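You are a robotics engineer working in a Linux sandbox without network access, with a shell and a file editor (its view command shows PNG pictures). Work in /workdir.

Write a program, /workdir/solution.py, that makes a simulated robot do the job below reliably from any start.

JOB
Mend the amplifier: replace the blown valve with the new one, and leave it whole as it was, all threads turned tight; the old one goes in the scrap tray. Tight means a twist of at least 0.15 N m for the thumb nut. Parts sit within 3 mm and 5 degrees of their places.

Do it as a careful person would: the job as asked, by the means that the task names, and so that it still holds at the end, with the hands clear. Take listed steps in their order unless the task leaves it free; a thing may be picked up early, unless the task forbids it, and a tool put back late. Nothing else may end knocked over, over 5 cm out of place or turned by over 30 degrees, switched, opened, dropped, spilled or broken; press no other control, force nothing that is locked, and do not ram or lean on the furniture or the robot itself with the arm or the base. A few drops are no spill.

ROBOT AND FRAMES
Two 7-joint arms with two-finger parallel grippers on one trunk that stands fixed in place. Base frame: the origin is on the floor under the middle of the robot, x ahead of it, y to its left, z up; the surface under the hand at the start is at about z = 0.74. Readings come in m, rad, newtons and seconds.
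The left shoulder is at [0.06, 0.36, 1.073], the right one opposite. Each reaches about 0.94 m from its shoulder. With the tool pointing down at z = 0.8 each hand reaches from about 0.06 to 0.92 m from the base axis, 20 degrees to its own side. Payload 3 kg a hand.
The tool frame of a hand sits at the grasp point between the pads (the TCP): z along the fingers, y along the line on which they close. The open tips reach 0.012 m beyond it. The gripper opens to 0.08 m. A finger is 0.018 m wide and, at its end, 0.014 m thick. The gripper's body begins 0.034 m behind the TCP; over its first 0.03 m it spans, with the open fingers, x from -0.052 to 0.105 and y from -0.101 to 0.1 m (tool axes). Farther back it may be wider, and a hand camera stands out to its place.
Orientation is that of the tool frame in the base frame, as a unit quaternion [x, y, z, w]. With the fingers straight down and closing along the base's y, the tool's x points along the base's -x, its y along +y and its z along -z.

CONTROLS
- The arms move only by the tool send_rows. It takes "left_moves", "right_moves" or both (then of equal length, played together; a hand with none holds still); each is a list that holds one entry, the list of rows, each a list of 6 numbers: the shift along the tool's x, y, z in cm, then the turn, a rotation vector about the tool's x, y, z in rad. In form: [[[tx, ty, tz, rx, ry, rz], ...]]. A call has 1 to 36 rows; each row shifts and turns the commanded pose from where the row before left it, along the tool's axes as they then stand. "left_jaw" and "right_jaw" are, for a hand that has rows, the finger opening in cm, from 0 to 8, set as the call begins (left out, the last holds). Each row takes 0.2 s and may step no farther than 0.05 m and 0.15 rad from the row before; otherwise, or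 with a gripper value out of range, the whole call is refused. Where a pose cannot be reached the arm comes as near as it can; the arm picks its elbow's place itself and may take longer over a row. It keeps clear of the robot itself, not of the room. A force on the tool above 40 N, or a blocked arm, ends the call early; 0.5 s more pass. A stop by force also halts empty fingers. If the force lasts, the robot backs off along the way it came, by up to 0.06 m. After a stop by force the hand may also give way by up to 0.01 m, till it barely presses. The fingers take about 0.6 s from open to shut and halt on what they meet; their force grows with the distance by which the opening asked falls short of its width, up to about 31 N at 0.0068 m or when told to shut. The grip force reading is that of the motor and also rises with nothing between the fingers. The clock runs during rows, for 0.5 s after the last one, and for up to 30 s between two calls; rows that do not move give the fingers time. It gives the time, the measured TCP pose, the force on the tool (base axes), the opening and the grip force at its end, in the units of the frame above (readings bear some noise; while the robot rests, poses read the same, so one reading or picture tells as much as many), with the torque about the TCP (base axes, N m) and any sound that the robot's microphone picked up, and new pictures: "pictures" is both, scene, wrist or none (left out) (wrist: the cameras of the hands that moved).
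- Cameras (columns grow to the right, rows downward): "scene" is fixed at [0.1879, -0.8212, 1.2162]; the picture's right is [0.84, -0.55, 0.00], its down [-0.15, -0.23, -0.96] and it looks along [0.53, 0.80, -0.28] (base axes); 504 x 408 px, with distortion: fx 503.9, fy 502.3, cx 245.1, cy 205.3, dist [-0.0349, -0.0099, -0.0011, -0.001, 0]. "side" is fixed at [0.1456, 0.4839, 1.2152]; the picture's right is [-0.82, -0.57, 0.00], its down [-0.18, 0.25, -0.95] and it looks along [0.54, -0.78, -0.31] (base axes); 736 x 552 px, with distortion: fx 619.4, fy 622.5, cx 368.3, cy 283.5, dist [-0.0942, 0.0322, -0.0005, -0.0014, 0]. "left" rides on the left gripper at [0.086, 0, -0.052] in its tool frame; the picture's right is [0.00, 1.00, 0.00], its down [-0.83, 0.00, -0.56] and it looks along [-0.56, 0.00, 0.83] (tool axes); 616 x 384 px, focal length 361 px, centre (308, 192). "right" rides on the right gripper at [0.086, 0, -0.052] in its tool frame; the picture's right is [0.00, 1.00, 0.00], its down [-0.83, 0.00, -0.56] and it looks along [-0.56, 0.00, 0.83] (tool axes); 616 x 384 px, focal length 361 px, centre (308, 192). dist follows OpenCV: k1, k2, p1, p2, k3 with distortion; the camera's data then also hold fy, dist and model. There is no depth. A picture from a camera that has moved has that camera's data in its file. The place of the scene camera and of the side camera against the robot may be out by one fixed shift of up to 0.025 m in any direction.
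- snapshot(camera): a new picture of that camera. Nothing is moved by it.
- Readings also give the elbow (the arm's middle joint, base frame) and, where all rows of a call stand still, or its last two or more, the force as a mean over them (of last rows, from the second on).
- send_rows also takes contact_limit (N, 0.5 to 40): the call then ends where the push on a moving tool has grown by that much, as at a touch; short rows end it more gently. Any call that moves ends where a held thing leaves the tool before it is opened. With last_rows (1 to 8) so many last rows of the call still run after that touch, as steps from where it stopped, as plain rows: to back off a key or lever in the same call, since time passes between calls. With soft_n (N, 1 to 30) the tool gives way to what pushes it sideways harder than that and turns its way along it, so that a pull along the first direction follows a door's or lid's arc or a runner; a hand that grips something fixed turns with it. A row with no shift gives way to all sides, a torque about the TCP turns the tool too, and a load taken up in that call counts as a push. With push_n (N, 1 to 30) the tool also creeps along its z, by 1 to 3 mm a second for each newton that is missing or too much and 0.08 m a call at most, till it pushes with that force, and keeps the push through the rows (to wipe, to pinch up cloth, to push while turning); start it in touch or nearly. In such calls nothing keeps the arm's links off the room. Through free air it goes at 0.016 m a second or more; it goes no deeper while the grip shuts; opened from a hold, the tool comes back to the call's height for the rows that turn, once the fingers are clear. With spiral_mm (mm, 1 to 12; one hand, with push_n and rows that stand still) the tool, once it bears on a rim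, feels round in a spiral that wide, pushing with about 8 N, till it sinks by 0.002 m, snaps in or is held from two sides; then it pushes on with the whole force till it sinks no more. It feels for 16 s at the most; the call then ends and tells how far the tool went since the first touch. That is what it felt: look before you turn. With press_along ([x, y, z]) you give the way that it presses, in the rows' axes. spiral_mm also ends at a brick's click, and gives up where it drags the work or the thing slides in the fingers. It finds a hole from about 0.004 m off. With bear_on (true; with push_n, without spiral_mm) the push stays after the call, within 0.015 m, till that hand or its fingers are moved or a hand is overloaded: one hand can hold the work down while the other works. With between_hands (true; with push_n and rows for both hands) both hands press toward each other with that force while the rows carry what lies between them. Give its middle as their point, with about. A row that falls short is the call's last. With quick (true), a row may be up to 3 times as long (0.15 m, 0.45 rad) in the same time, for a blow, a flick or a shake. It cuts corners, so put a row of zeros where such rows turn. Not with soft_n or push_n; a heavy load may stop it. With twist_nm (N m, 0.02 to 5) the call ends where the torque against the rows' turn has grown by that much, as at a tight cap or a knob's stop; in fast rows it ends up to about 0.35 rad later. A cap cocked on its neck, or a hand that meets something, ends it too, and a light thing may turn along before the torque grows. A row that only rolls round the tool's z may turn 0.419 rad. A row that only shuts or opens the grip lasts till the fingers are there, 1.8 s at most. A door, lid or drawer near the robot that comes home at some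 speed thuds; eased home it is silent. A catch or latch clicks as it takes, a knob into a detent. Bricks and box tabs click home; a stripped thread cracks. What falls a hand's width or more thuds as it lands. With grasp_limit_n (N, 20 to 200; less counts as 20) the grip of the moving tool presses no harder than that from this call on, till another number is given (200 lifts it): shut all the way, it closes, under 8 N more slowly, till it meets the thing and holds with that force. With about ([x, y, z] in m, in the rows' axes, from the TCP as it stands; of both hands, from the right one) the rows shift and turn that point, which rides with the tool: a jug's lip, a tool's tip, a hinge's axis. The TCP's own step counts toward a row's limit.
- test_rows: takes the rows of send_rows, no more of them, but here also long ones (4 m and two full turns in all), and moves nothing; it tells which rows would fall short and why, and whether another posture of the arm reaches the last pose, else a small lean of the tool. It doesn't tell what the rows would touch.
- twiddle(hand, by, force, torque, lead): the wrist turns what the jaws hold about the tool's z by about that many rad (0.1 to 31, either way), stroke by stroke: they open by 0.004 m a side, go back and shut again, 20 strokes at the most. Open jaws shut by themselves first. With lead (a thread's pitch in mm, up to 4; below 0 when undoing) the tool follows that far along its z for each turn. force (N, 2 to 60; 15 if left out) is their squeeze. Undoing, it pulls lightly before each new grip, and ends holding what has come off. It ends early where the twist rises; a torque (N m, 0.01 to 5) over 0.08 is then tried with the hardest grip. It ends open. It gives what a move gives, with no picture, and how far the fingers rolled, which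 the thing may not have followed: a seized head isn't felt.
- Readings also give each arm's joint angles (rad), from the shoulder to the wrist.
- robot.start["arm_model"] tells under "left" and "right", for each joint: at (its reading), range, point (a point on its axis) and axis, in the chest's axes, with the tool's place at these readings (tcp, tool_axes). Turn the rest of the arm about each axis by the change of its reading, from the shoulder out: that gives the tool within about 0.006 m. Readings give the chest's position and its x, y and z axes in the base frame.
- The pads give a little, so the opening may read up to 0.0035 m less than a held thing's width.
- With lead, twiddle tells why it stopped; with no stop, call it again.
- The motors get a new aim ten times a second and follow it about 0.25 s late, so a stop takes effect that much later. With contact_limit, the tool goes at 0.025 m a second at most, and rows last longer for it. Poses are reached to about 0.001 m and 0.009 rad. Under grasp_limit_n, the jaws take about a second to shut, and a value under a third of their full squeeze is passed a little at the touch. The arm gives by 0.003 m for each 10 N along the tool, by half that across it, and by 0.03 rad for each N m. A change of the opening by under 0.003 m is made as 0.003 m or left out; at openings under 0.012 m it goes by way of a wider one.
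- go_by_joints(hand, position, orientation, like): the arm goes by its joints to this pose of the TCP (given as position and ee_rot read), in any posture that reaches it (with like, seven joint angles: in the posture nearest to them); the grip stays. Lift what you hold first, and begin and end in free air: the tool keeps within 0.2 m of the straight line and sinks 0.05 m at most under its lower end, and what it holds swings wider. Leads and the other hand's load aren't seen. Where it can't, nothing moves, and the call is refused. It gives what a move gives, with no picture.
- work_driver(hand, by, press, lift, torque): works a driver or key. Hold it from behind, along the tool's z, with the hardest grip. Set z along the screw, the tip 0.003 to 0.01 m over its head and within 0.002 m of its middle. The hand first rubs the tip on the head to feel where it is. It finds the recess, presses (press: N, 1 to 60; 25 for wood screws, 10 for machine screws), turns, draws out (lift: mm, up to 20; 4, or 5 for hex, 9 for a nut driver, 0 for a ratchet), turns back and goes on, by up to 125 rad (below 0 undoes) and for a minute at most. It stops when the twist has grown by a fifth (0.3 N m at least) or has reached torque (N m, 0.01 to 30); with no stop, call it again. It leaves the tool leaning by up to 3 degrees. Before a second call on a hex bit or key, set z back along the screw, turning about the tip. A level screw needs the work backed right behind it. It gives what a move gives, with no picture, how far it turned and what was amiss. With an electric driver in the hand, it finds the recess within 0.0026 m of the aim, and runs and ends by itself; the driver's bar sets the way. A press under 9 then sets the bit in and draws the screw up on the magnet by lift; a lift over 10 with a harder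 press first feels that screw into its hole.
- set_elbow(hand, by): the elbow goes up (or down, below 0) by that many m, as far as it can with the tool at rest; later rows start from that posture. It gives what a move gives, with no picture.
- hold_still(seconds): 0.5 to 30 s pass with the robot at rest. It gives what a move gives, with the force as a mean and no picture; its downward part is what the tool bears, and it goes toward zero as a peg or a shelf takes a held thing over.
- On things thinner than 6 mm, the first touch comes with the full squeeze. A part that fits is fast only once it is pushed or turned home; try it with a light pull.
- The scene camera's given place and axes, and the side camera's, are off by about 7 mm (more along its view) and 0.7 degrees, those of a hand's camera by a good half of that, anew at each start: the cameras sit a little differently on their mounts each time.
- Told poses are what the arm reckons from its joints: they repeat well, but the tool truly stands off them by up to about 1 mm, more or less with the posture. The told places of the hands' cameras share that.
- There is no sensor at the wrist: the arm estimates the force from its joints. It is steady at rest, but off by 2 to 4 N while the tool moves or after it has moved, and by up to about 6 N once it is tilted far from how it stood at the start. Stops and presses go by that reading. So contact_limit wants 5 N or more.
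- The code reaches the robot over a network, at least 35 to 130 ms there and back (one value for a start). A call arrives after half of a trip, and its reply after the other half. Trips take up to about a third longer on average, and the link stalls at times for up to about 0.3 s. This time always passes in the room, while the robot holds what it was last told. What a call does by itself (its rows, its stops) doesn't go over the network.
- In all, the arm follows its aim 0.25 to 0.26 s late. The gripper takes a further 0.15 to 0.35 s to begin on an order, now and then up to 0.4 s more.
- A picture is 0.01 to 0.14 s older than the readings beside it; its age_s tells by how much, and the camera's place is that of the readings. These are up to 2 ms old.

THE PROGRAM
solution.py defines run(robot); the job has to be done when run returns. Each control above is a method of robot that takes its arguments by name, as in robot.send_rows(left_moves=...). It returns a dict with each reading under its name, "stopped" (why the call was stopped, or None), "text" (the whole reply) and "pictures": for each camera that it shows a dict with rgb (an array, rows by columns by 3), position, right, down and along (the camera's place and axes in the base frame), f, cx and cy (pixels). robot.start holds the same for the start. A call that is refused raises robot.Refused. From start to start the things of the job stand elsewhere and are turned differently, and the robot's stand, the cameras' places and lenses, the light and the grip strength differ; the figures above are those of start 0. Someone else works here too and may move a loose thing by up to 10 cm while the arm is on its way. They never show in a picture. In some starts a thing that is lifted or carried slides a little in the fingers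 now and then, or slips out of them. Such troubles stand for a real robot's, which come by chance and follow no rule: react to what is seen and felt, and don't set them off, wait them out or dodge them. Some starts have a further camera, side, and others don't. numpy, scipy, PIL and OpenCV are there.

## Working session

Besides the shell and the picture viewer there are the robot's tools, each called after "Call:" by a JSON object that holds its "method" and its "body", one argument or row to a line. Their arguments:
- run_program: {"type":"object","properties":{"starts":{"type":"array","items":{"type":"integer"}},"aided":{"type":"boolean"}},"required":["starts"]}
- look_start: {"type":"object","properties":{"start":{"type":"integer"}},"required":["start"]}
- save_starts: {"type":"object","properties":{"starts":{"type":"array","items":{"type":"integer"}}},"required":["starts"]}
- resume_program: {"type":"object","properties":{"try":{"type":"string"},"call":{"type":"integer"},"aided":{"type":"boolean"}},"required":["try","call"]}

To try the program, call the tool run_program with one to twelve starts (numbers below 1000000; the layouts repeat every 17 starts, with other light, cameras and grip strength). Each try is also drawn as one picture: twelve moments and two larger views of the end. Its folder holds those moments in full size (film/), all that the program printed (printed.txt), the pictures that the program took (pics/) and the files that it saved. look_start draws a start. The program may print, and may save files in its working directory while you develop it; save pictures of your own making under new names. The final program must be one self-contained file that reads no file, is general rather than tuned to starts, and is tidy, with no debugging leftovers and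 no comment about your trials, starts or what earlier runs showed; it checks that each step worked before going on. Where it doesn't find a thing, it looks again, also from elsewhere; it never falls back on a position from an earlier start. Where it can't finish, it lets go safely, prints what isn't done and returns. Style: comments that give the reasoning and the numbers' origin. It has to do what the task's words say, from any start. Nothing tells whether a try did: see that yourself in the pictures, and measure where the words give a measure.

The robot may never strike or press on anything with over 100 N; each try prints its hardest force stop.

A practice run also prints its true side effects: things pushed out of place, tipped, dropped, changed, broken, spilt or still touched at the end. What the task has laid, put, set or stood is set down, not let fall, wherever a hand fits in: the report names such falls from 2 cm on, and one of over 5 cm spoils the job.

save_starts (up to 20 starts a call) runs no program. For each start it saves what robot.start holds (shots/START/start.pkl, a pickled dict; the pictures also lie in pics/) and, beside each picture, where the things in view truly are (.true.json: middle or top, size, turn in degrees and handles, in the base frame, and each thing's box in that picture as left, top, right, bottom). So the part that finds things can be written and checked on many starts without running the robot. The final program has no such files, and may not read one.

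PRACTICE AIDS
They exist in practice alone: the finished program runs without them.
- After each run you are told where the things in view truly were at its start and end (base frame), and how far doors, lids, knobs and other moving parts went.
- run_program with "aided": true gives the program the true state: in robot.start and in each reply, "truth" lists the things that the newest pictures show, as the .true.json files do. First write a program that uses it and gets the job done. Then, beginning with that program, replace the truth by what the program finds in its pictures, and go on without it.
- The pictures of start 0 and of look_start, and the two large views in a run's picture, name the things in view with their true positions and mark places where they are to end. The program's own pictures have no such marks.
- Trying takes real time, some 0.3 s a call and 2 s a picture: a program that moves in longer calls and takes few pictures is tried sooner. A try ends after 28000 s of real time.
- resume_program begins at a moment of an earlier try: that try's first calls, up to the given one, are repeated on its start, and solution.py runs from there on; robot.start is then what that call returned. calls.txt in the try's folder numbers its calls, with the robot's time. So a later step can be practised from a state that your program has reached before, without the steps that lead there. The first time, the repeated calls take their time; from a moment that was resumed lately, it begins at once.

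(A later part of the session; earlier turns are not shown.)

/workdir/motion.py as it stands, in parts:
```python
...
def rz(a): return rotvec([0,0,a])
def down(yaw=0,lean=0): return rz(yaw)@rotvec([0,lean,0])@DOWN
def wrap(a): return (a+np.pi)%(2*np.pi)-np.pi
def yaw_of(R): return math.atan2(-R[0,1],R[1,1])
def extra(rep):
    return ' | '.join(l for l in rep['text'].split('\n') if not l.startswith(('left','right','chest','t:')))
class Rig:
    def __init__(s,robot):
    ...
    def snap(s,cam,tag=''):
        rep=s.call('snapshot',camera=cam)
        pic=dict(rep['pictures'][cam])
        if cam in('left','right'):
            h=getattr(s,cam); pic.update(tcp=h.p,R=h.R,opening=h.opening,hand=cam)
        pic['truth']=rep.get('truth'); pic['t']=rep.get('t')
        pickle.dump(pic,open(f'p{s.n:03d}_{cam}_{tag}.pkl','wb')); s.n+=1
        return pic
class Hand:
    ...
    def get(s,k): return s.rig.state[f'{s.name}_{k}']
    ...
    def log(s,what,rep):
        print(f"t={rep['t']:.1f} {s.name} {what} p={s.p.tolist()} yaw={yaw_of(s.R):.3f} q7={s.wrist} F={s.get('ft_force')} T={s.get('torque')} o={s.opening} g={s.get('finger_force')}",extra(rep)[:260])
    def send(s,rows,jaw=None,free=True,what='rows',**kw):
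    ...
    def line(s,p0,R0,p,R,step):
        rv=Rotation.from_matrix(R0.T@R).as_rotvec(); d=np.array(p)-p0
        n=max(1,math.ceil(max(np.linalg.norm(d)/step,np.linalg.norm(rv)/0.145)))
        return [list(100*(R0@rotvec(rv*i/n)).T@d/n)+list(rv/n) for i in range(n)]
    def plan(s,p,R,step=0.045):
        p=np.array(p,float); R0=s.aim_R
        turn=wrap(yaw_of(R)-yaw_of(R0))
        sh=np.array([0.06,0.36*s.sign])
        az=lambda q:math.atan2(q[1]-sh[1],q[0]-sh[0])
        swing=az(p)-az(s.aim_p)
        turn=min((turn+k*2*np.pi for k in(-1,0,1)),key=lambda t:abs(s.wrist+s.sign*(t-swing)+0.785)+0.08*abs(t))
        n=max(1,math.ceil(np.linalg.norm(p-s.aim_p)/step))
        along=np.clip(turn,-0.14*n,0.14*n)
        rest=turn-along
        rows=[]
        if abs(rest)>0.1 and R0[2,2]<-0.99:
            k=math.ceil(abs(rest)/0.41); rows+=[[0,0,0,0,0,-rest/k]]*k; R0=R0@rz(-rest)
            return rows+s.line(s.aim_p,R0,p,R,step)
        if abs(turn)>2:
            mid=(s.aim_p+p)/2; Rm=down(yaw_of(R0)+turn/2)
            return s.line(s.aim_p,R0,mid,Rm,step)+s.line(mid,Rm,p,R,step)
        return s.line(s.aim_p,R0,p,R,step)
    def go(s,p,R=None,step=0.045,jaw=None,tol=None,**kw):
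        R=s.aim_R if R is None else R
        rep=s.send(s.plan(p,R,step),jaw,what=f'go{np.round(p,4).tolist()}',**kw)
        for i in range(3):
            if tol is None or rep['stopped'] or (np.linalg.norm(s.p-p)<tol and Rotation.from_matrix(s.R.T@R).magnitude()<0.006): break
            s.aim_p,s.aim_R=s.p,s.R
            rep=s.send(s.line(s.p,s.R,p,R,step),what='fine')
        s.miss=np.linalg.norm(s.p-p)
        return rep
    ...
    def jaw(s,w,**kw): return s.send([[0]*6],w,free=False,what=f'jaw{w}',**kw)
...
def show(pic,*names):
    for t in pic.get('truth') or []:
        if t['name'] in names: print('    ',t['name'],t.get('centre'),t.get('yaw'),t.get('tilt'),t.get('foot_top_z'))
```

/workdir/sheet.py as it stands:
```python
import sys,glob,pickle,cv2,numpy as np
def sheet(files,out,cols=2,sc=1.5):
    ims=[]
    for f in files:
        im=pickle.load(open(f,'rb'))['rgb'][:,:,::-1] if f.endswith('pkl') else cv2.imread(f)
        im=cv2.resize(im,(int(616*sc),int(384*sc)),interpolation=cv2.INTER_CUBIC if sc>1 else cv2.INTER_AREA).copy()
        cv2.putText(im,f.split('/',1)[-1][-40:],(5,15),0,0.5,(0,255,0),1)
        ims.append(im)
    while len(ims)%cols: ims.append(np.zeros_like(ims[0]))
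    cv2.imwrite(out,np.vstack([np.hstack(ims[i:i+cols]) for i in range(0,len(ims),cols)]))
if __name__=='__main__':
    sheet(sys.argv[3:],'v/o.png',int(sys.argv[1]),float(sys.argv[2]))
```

```bash
cd /workdir; cut -c1-300 runs/013_start0/log.txt; ls runs/013_start0; python3 sheet.py 3 1.0 runs/013_start0/p0*.pkl
```

```text
t=715.0 right go[0.7057, -0.2391, 1.03] p=[0.7059, -0.239, 1.0304] yaw=-1.568 q7=1.885 F=[-0.7, -2.2, -2.3] T=[0.16, 0.14, -0.07] o=0.0288 g=31.0 stops so far: 1, the hardest at 58 N
t=718.8 right go[0.52, -0.12, 1.03] p=[0.5197, -0.1205, 1.029] yaw=-2.945 q7=-2.351 F=[1.0, -2.5, -1.1] T=[0.29, 0.1, -0.07] o=0.0288 g=31.0 stops so far: 1, the hardest at 58 N
     blown valve [0.519, -0.121, 1.006] -169.0 1 [0.96, 1.053]
     scrap tray [0.565, -0.108, 0.757] -78.0 0 [0.74, 0.775]
every row is in reach
t=721.1 right go[0.5425, -0.1128, 0.9084] p=[0.5425, -0.1121, 0.9074] yaw=-2.931 q7=-0.777 F=[-1.2, -2.6, 1.5] T=[0.12, 0.03, 0.42] o=0.0288 g=31.0 stops so far: 1, the hardest at 58 N
     blown valve [0.561, -0.108, 0.896] -169.0 60 [0.858, 0.933]
     scrap tray [0.565, -0.108, 0.757] -78.0 0 [0.74, 0.775]
t=725.4 right go[0.5425, -0.1128, 0.8184] p=[0.543, -0.1125, 0.8178] yaw=-2.931 q7=-0.768 F=[-0.4, -1.5, 2.4] T=[0.37, 0.2, 0.48] o=0.0288 g=31.2 stops so far: 1, the hardest at 58 N
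t=729.9 right go[0.5425, -0.1128, 0.7734] p=[0.5437, -0.1126, 0.785] yaw=-2.931 q7=-0.759 F=[-1.0, -1.9, 0.4] T=[0.15, -0.03, 0.29] o=0.0288 g=30.8 stops so far: 1, the hardest at 58 N | stopped in row 20 (right hand): the force on the tool changed by as much as was asked; the commanded pose now lie
     blown valve [0.563, -0.108, 0.774] -168.0 60 [0.736, 0.811]
     scrap tray [0.565, -0.108, 0.757] -78.0 0 [0.74, 0.775]
t=731.0 right go[0.5437, -0.1126, 0.786] p=[0.5445, -0.1131, 0.7857] yaw=-2.931 q7=-0.759 F=[-0.7, -0.1, -0.9] T=[0.11, -0.18, 0.11] o=0.0288 g=30.9 stops so far: 1, the hardest at 58 N
t=732.3 right jaw0.05 p=[0.5448, -0.1128, 0.7856] yaw=-2.930 q7=-0.768 F=[-0.5, -0.2, 1.3] T=[-0.03, -0.04, 0.18] o=0.0499 g=0.1 stops so far: 1, the hardest at 58 N
     blown valve [0.55, -0.116, 0.759] 92.0 92 [0.738, 0.781]
     scrap tray [0.565, -0.108, 0.757] -78.0 0 [0.74, 0.775]
t=733.8 right go[0.5448, -0.1128, 0.9356] p=[0.5457, -0.1116, 0.9349] yaw=-2.932 q7=-0.798 F=[-1.9, -1.1, 1.2] T=[0.15, 0.02, 0.24] o=0.0499 g=0.2 stops so far: 1, the hardest at 58 N
t=736.0 right go[0.55, -0.11, 1.0] p=[0.5503, -0.1097, 1.0003] yaw=-2.933 q7=-2.4 F=[0.1, -1.8, 0.4] T=[0.14, -0.06, 0.12] o=0.0499 g=0.0 stops so far: 1, the hardest at 58 N
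t=738.3 right go[0.55, -0.11, 1.0] p=[0.5505, -0.1092, 1.0] yaw=0.002 q7=0.588 F=[0.0, -2.0, -1.6] T=[0.16, 0.24, 0.19] o=0.0499 g=0.1 stops so far: 1, the hardest at 58 N
     blown valve [0.55, -0.116, 0.759] 92.0 93 [0.738, 0.781]
     scrap tray [0.565, -0.108, 0.757] -78.0 0 [0.74, 0.775]
t=739.8 right go[0.6569, -0.24, 0.9464] p=[0.6573, -0.2395, 0.9465] yaw=0.006 q7=0.452 F=[0.8, -0.7, 1.1] T=[0.07, 0.24, 0.05] o=0.0499 g=0.1 stops so far: 1, the hardest at 58 N
t=741.1 right go[0.6629, -0.2635, 0.9464] p=[0.663, -0.2638, 0.9464] yaw=0.504 q7=-0.052 F=[-0.1, -1.7, -0.2] T=[0.07, -0.03, 0.15] o=0.0499 g=0.1 stops so far: 1, the hardest at 58 N
t=743.0 right go[0.5169, -0.2638, 0.9148] p=[0.5165, -0.2628, 0.9139] yaw=-0.196 q7=0.442 F=[0.0, -2.4, 0.4] T=[0.26, -0.05, 0.03] o=0.0499 g=0.1 stops so far: 1, the hardest at 58 N
     valve [0.706, -0.15, 0.837] -90.0 0 [0.791, 0.884]
     valve [0.554, -0.271, 0.794] -101.0 0 [0.748, 0.84]
t=744.4 right go[0.5114, -0.2627, 0.8628] p=[0.5114, -0.2621, 0.8632] yaw=-0.193 q7=1.637 F=[0.9, -1.0, 2.0] T=[0.15, 0.13, 0.02] o=0.0499 g=0.0 stops so far: 1, the hardest at 58 N
     valve [0.706, -0.15, 0.837] -90.0 0 [0.791, 0.884]
     valve [0.554, -0.271, 0.794] -101.0 0 [0.748, 0.84]
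t=753.4 right go[0.554, -0.271, 0.903] p=[0.5503, -0.2695, 0.9005] yaw=-1.602 q7=-3.644 F=[-0.8, -0.9, -0.9] T=[0.16, -0.1, 0.05] o=0.0499 g=0.1 stops so far: 1, the hardest at 58 N
t=756.6 right go[0.554, -0.271, 0.823] p=[0.5541, -0.2731, 0.8427] yaw=-1.610 q7=-3.651 F=[-2.9, -1.8, 1.8] T=[0.11, -0.32, 0.13] o=0.0499 g=0.1 stops so far: 1, the hardest at 58 N
t=758.5 right jaw0 p=[0.5542, -0.2732, 0.8427] yaw=-1.617 q7=-3.641 F=[-2.0, -1.3, 0.7] T=[0.08, -0.19, 0.18] o=0.0251 g=30.8 stops so far: 1, the hardest at 58 N
t=759.5 right go[0.554, -0.271, 0.853] p=[0.5539, -0.2713, 0.853] yaw=-1.617 q7=-3.641 F=[-0.5, -1.6, -0.8] T=[0.13, -0.12, 0.19] o=0.0251 g=30.7 stops so far: 1, the hardest at 58 N
t=761.1 right go[0.554, -0.271, 1.033] p=[0.5534, -0.2709, 1.0334] yaw=-1.616 q7=-3.643 F=[-0.6, 1.1, -0.4] T=[-0.22, -0.15, -0.08] o=0.0249 g=30.5 stops so far: 1, the hardest at 58 N
     valve [0.706, -0.15, 0.837] -90.0 0 [0.791, 0.884]
     valve [0.554, -0.269, 0.985] -101.0 1 [0.939, 1.032]
t=765.9 right go[0.706, -0.24, 1.03] p=[0.7058, -0.2408, 1.0308] yaw=-0.960 q7=1.564 F=[0.0, -1.3, -0.3] T=[-0.01, 0.04, 0.06] o=0.0249 g=30.8 stops so far: 1, the hardest at 58 N
t=772.4 right go[0.706, -0.24, 0.9] p=[0.7065, -0.2404, 0.9006] yaw=-0.968 q7=1.642 F=[-0.3, -3.0, 0.3] T=[0.15, 0.2, 0.16] o=0.0249 g=31.1 stops so far: 1, the hardest at 58 N
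t=773.1 right go[0.706, -0.24, 0.9] p=[0.7064, -0.2403, 0.9006] yaw=-0.968 q7=1.644 F=[-0.1, -3.0, 0.4] T=[0.17, 0.2, 0.16] o=0.0249 g=31.0 stops so far: 1, the hardest at 58 N
t=773.9 right fine p=[0.7055, -0.2401, 0.8999] yaw=-0.959 q7=1.637 F=[0.1, -2.3, 0.3] T=[0.13, 0.22, 0.14] o=0.0249 g=30.8 stops so far: 1, the hardest at 58 N
t=774.7 right fine p=[0.7062, -0.2398, 0.8999] yaw=-0.959 q7=1.635 F=[-0.6, -1.6, 0.0] T=[-0.05, 0.03, 0.35] o=0.0249 g=31.0 stops so far: 1, the hardest at 58 N
     valve [0.706, -0.15, 0.837] -90.0 0 [0.791, 0.884]
     valve [0.705, -0.238, 0.852] -63.0 1 [0.805, 0.898]
calls.txt
film
film.png
log.txt
p000_right_tray.pkl
p001_right_tray.pkl
p002_right_tray.pkl
p003_side_tray.pkl
p004_scene_tray.pkl
p005_right_tray.pkl
p006_right_tray.pkl
p007_right_socket.pkl
p008_right_socket.pkl
p009_right_spare.pkl
p010_right_spare.pkl
p011_right_spare.pkl
p012_right_held.pkl
p013_right_held.pkl
p014_right_held.pkl
p015_side_held.pkl
p016_scene_held.pkl
pics
printed.txt
solution.py
```

View /workdir/v/o.png

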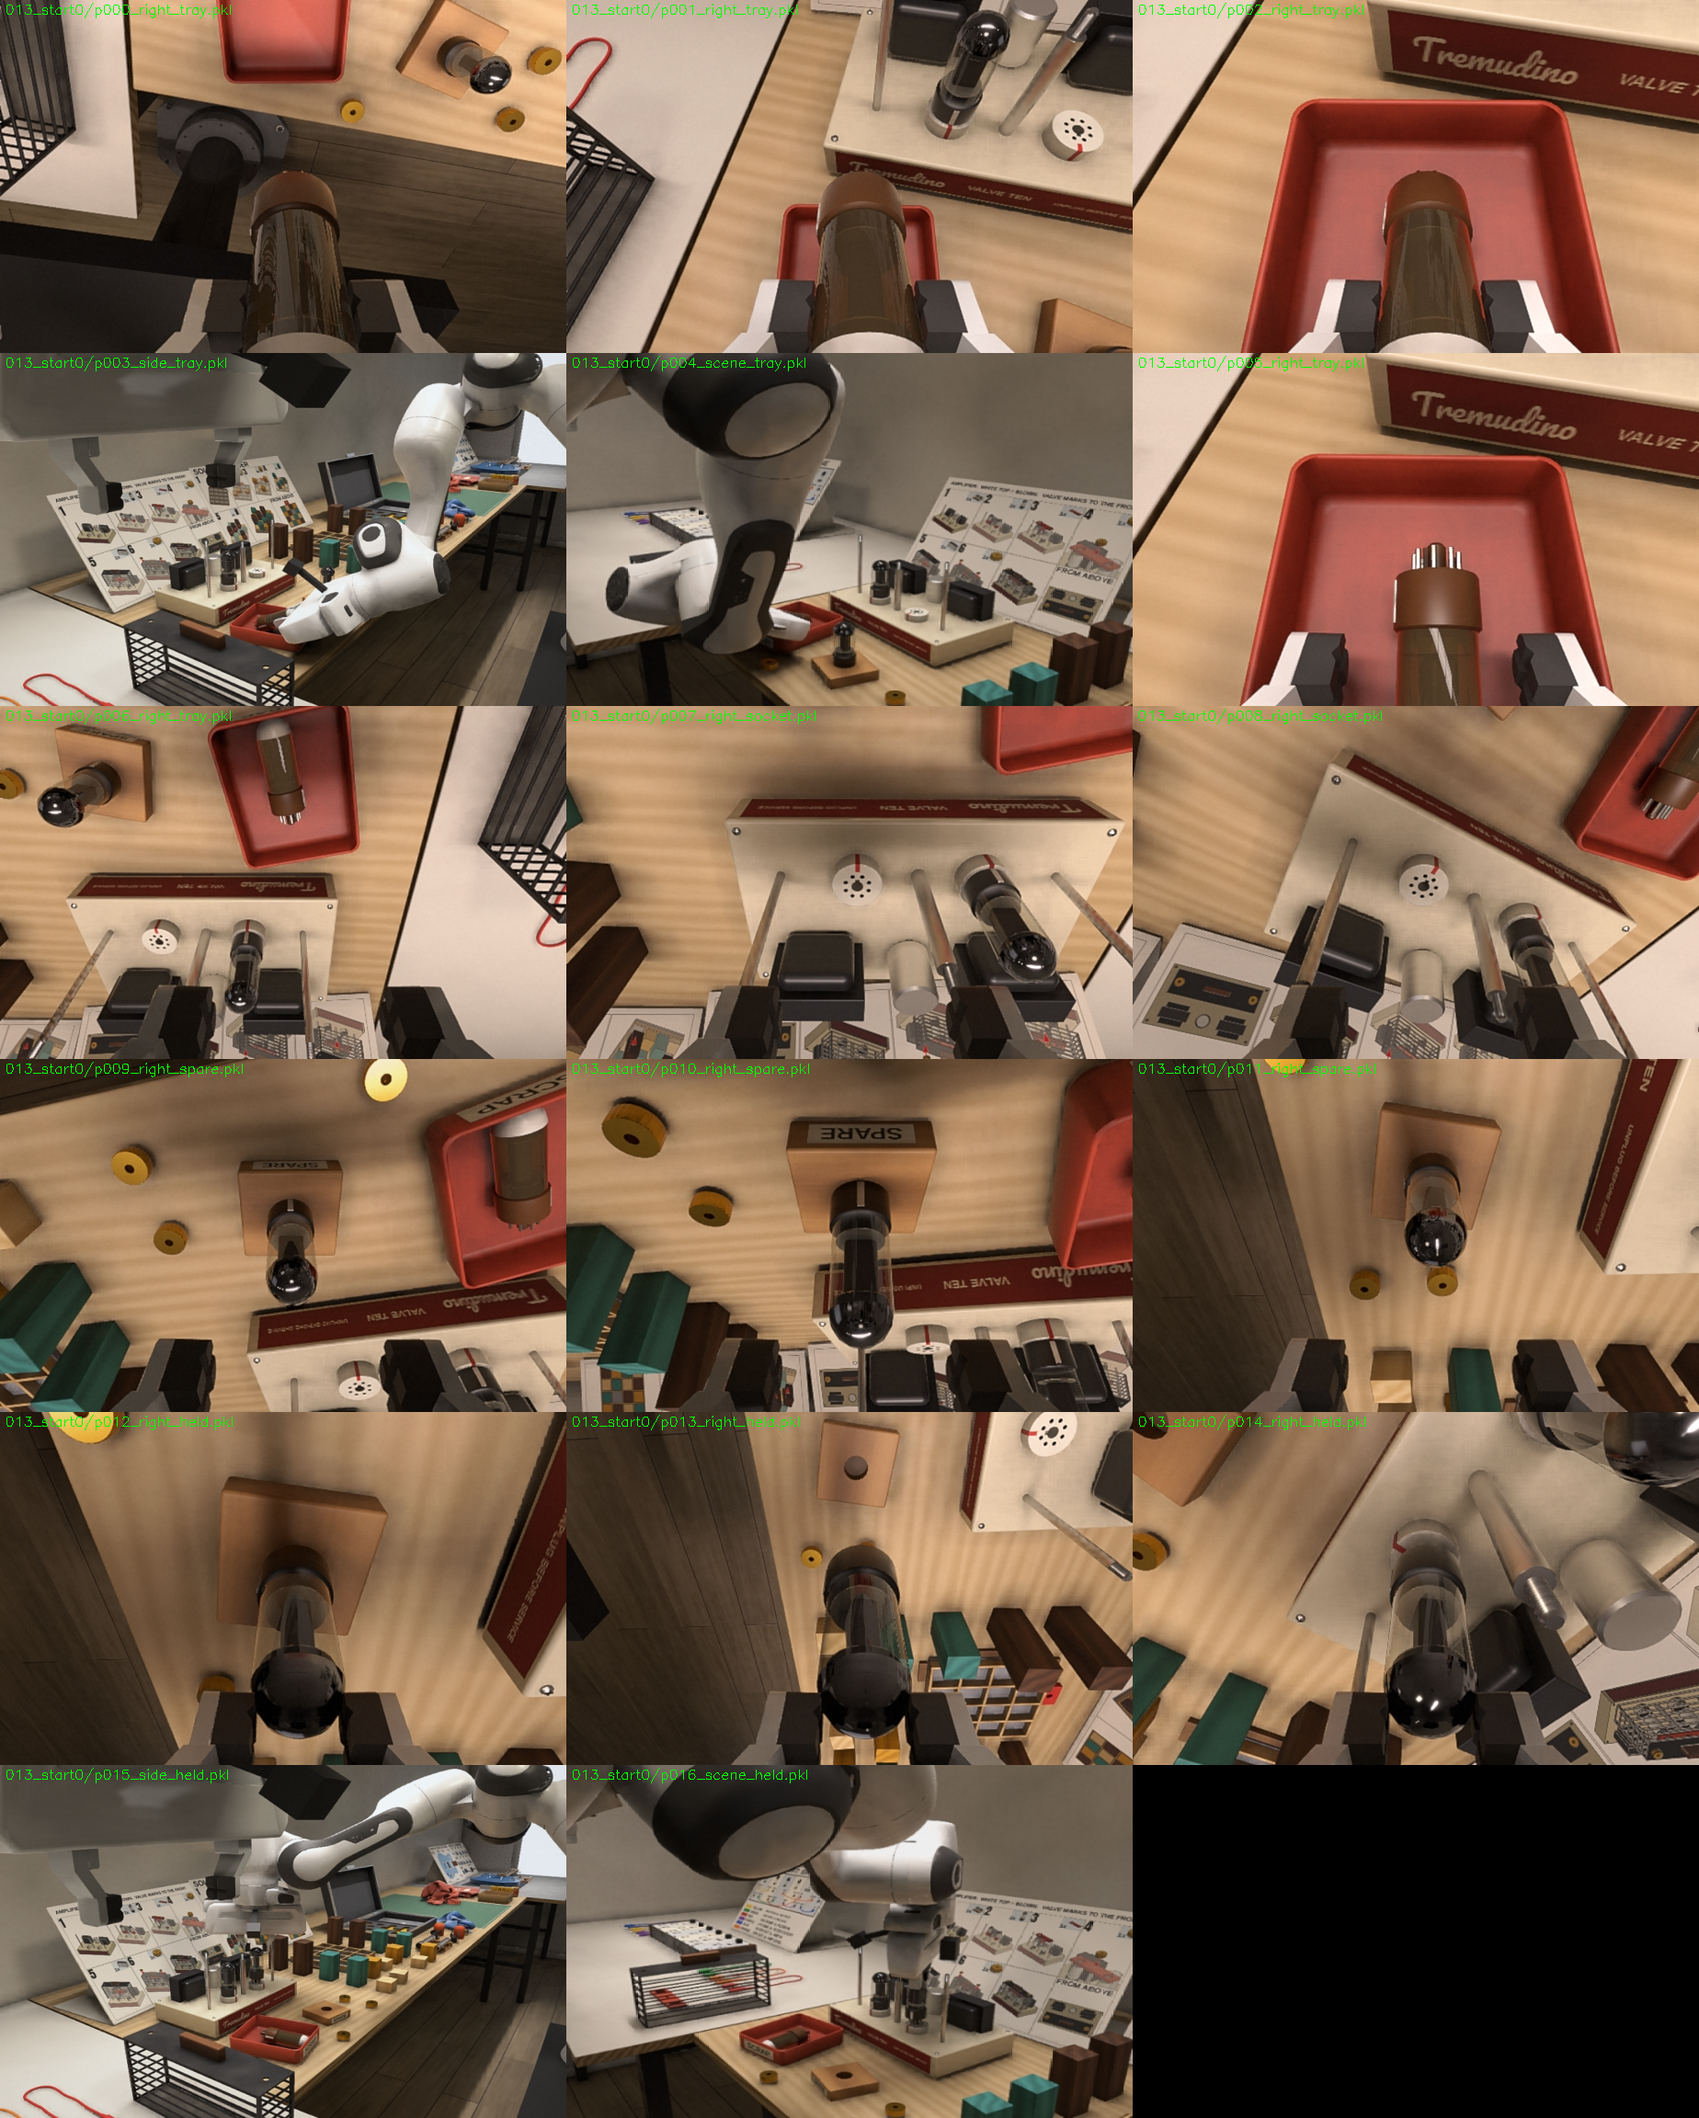

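```bash
cd /workdir; python3 - <<'E'
import re
s=open('motion.py').read()
old=s[s.index('    def plan(s,p,R,step=0.045):'):s.index('    def go(s,p,R=None')]
new='''    def ways(s,p,R,step):
        p=np.array(p,float); R0=s.aim_R
        turn=wrap(yaw_of(R)-yaw_of(R0))
        if abs(turn)<0.3 and np.linalg.norm(p-s.aim_p)<0.15 or R0[2,2]>-0.99 or R[2,2]>-0.99:
            yield s.line(s.aim_p,R0,p,R,step)
            if R0[2,2]>-0.99 or R[2,2]>-0.99: return
        sh=np.array([0.06,0.36*s.sign])
        az=lambda q:math.atan2(q[1]-sh[1],q[0]-sh[0])
        swing=az(p)-az(s.aim_p)
        n=max(1,math.ceil(np.linalg.norm(p-s.aim_p)/step))
        for turn in sorted((turn+k*2*np.pi for k in(-1,0,1)),key=lambda t:abs(s.wrist+s.sign*(t-swing)+0.785)+0.08*abs(t))[:2]:
            along=np.clip(turn,-min(0.14*n,2.5),min(0.14*n,2.5)); rest=turn-along
            k=math.ceil(abs(rest)/0.41)
            roll=[[0,0,0,0,0,-rest/k]]*k if k else []
            yield roll+s.line(s.aim_p,R0@rz(-rest),p,R,step)
            if k: yield s.line(s.aim_p,R0,p,R@rz(rest),step)+roll
    def plan(s,p,R,step=0.045):
        first=None
        for rows in s.ways(p,R,step):
            first=first or rows
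            if len(rows)>36 or len(rows)<3: return rows
            t=s.rig.robot.test_rows(**{s.name+'_moves':[[[float(x) for x in r] for r in rows]]})['text']
            if 'every row is in reach' in t: return rows
            print('   plan:',t[:200])
        return first
'''
s=s.replace(old,new)
s=s.replace("q7={s.wrist}","q={np.round(s.get('joint angles'),1).tolist()} el={s.get('elbow')[2]:.2f}")
s=s.replace("return ' | '.join(l for l in rep['text'].split('\\n') if not l.startswith(('left','right','chest','t:')))","return ' | '.join(l for l in rep['text'].split('\\n') if not l.startswith(('left','right','chest','t:','stops so')))")
open('motion.py','w').write(s)
E
cat > solution.py <<'E'
import sys,os
sys.path.insert(0,'/workdir')
from motion import *
def run(robot):
    sys.stdout=open('log.txt','w',buffering=1)
    g=Rig(robot); h=g.right
    h.go([h.p[0],h.p[1],1.03],step=0.03)
    tr=np.array([0.565,-0.108,0.744]); a=np.radians(12); d=np.array([np.cos(a),np.sin(a),0])
    h.go([0.52,-0.12,1.03],down(a+np.pi))
    lean=np.radians(58); R=down(a+np.pi,lean)
    foot=tr+d*0.05
    tcp=foot-R[:,2]*0.075; tcp[2]=0.744+0.061*np.cos(lean)+0.016*np.sin(lean)
    h.go(tcp+[0,0,0.12],R)
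    h.go(tcp+[0,0,0.02],R,contact_limit=8,step=0.01)
    h.go(tcp+[0,0,-0.015],R,contact_limit=6,step=0.002)
    p=g.snap('right','tray'); show(p,'blown valve','scrap tray')
    h.jaw(0.05)
    p=g.snap('right','tray'); show(p,'blown valve','scrap tray')
    h.go(h.p+[0,0,0.15],R)
    h.go([0.55,-0.11,1.0],down(a+np.pi))
    S=np.array([0.706,-0.24,0.0])
    for yaw in (90,55,45,35,25,-35,-45,-55):
        print('PROBE',yaw)
        R=down(np.radians(yaw))
        h.go(S+[0,0,0.95],R); h.go(S+[0,0,0.90],R,tol=0.001)
        h.go(S+[0,0,0.855],R,step=0.004,contact_limit=6); h.go(S+[0,0,0.95],R)
    s=np.array([0.554,-0.271,0.823]); m=np.radians(-101+90)
    Y=np.radians(50)
    h.go(s+[0,0,0.15],down(Y+m),jaw=0.05)
    h.go(s+[0,0,0.05],tol=0.0005)
    g.snap('right','spare')
    h.go(s,step=0.01,contact_limit=8); h.jaw(0)
    g.snap('right','held')
    h.go(s+[0,0,0.03],step=0.01); h.go(s+[0,0,0.21])
    p=g.snap('right','held'); show(p,'valve')
    h.go([S[0],S[1],1.03],down(Y))
    for dx,dy,dyaw in ((0,0,0),(0,0,8),(0,0,-15),(0,0,25),(0.001,0,0),(0,0.002,0),(-0.003,0,0),(0,0,0)):
        print('TRY',dx,dy,dyaw)
        R=down(Y+np.radians(dyaw)); q=S+[dx,dy,0]
        h.go(q+[0,0,0.89],R,tol=0.0005)
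        p=g.snap('right','held'); show(p,'valve')
        h.go(q+[0,0,0.86],R,step=0.002,contact_limit=6)
        h.send([[0]*6]*10,push_n=10,what='push10')
        p=g.snap('right','in'); show(p,'valve')
        h.send([[0]*6]*10,push_n=22,what='push22')
        p=g.snap('right','in'); show(p,'valve')
        if (dx,dy,dyaw)==(0,0,0): g.snap('scene','in')
        h.go(h.p+[0,0,0.025],step=0.003)
E
```

```text
(no output)
```

Call:
{"method": "resume_program", "body": {
  "try": "007_start0",
  "call": 131,
  "aided": true
}}

```text
start 0: the program ran to its end; ended at 916 s after 191 calls; force stops 0; side effects: wj valve right is still touched; picture: runs/014_start0/film.png
truly, at the start (base frame, m): valve retainer middle [0.706, -0.195, 0.884], turned -90.0 degrees; valve cage middle [0.706, -0.195, 0.864], turned -90.0 degrees; valve middle [0.706, -0.15, 0.837], turned -90.0 degrees; valve middle [0.554, -0.271, 0.794], turned -101.0 degrees; thumb nut middle [0.706, -0.195, 0.895], turned -90.0 degrees; thumb nut middle [0.706, -0.094, 0.922], turned -90.0 degrees; thumb nut middle [0.706, -0.296, 0.922], turned -90.0 degrees; blown valve middle [0.706, -0.24, 0.837], turned -90.0 degrees; scrap top [0.565, -0.108, 0.744], turned -78.0 degrees; valve holder middle [0.554, -0.271, 0.751], turned -101.0 degrees; diffuser block middle [0.591, -0.483, 0.781], turned -96.0 degrees; diffuser block middle [0.515, -0.485, 0.757], turned -90.0 degrees; scrap tray middle [0.565, -0.108, 0.757], turned -78.0 degrees; diffuser block middle [0.667, -0.483, 0.781], turned -91.0 degrees; diffuser block middle [0.515, -0.56, 0.757], turned -84.0 degrees; diffuser block middle [0.588, -0.56, 0.769], turned -87.0 degrees
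truly, at the end (base frame, m): valve retainer middle [0.474, 0.234, 0.744], turned -89.0 degrees; valve cage middle [0.511, 0.124, 0.814], turned 178.0 degrees; valve middle [0.706, -0.15, 0.837], turned -90.0 degrees; valve middle [0.706, -0.24, 0.851], turned -85.0 degrees; thumb nut middle [0.478, -0.2, 0.747], turned 89.0 degrees; thumb nut middle [0.563, -0.368, 0.747], turned 94.0 degrees; thumb nut middle [0.5, -0.37, 0.747], turned 87.0 degrees; blown valve middle [0.567, -0.108, 0.76], turned 67.0 degrees; scrap top [0.565, -0.108, 0.744], turned -78.0 degrees; valve amplifier middle [0.743, -0.195, 0.832], turned -90.0 degrees; valve holder middle [0.554, -0.271, 0.751], turned -101.0 degrees; scrap tray middle [0.565, -0.108, 0.757], turned -78.0 degrees; diffuser block middle [0.743, -0.48, 0.793], turned -95.0 degrees; diffuser block middle [0.667, -0.483, 0.781], turned -91.0 degrees; amplifier leaflet middle [0.977, -0.192, 0.873], turned -85.0 degrees; diffuser block middle [0.819, -0.48, 0.793], turned -92.0 degrees
```

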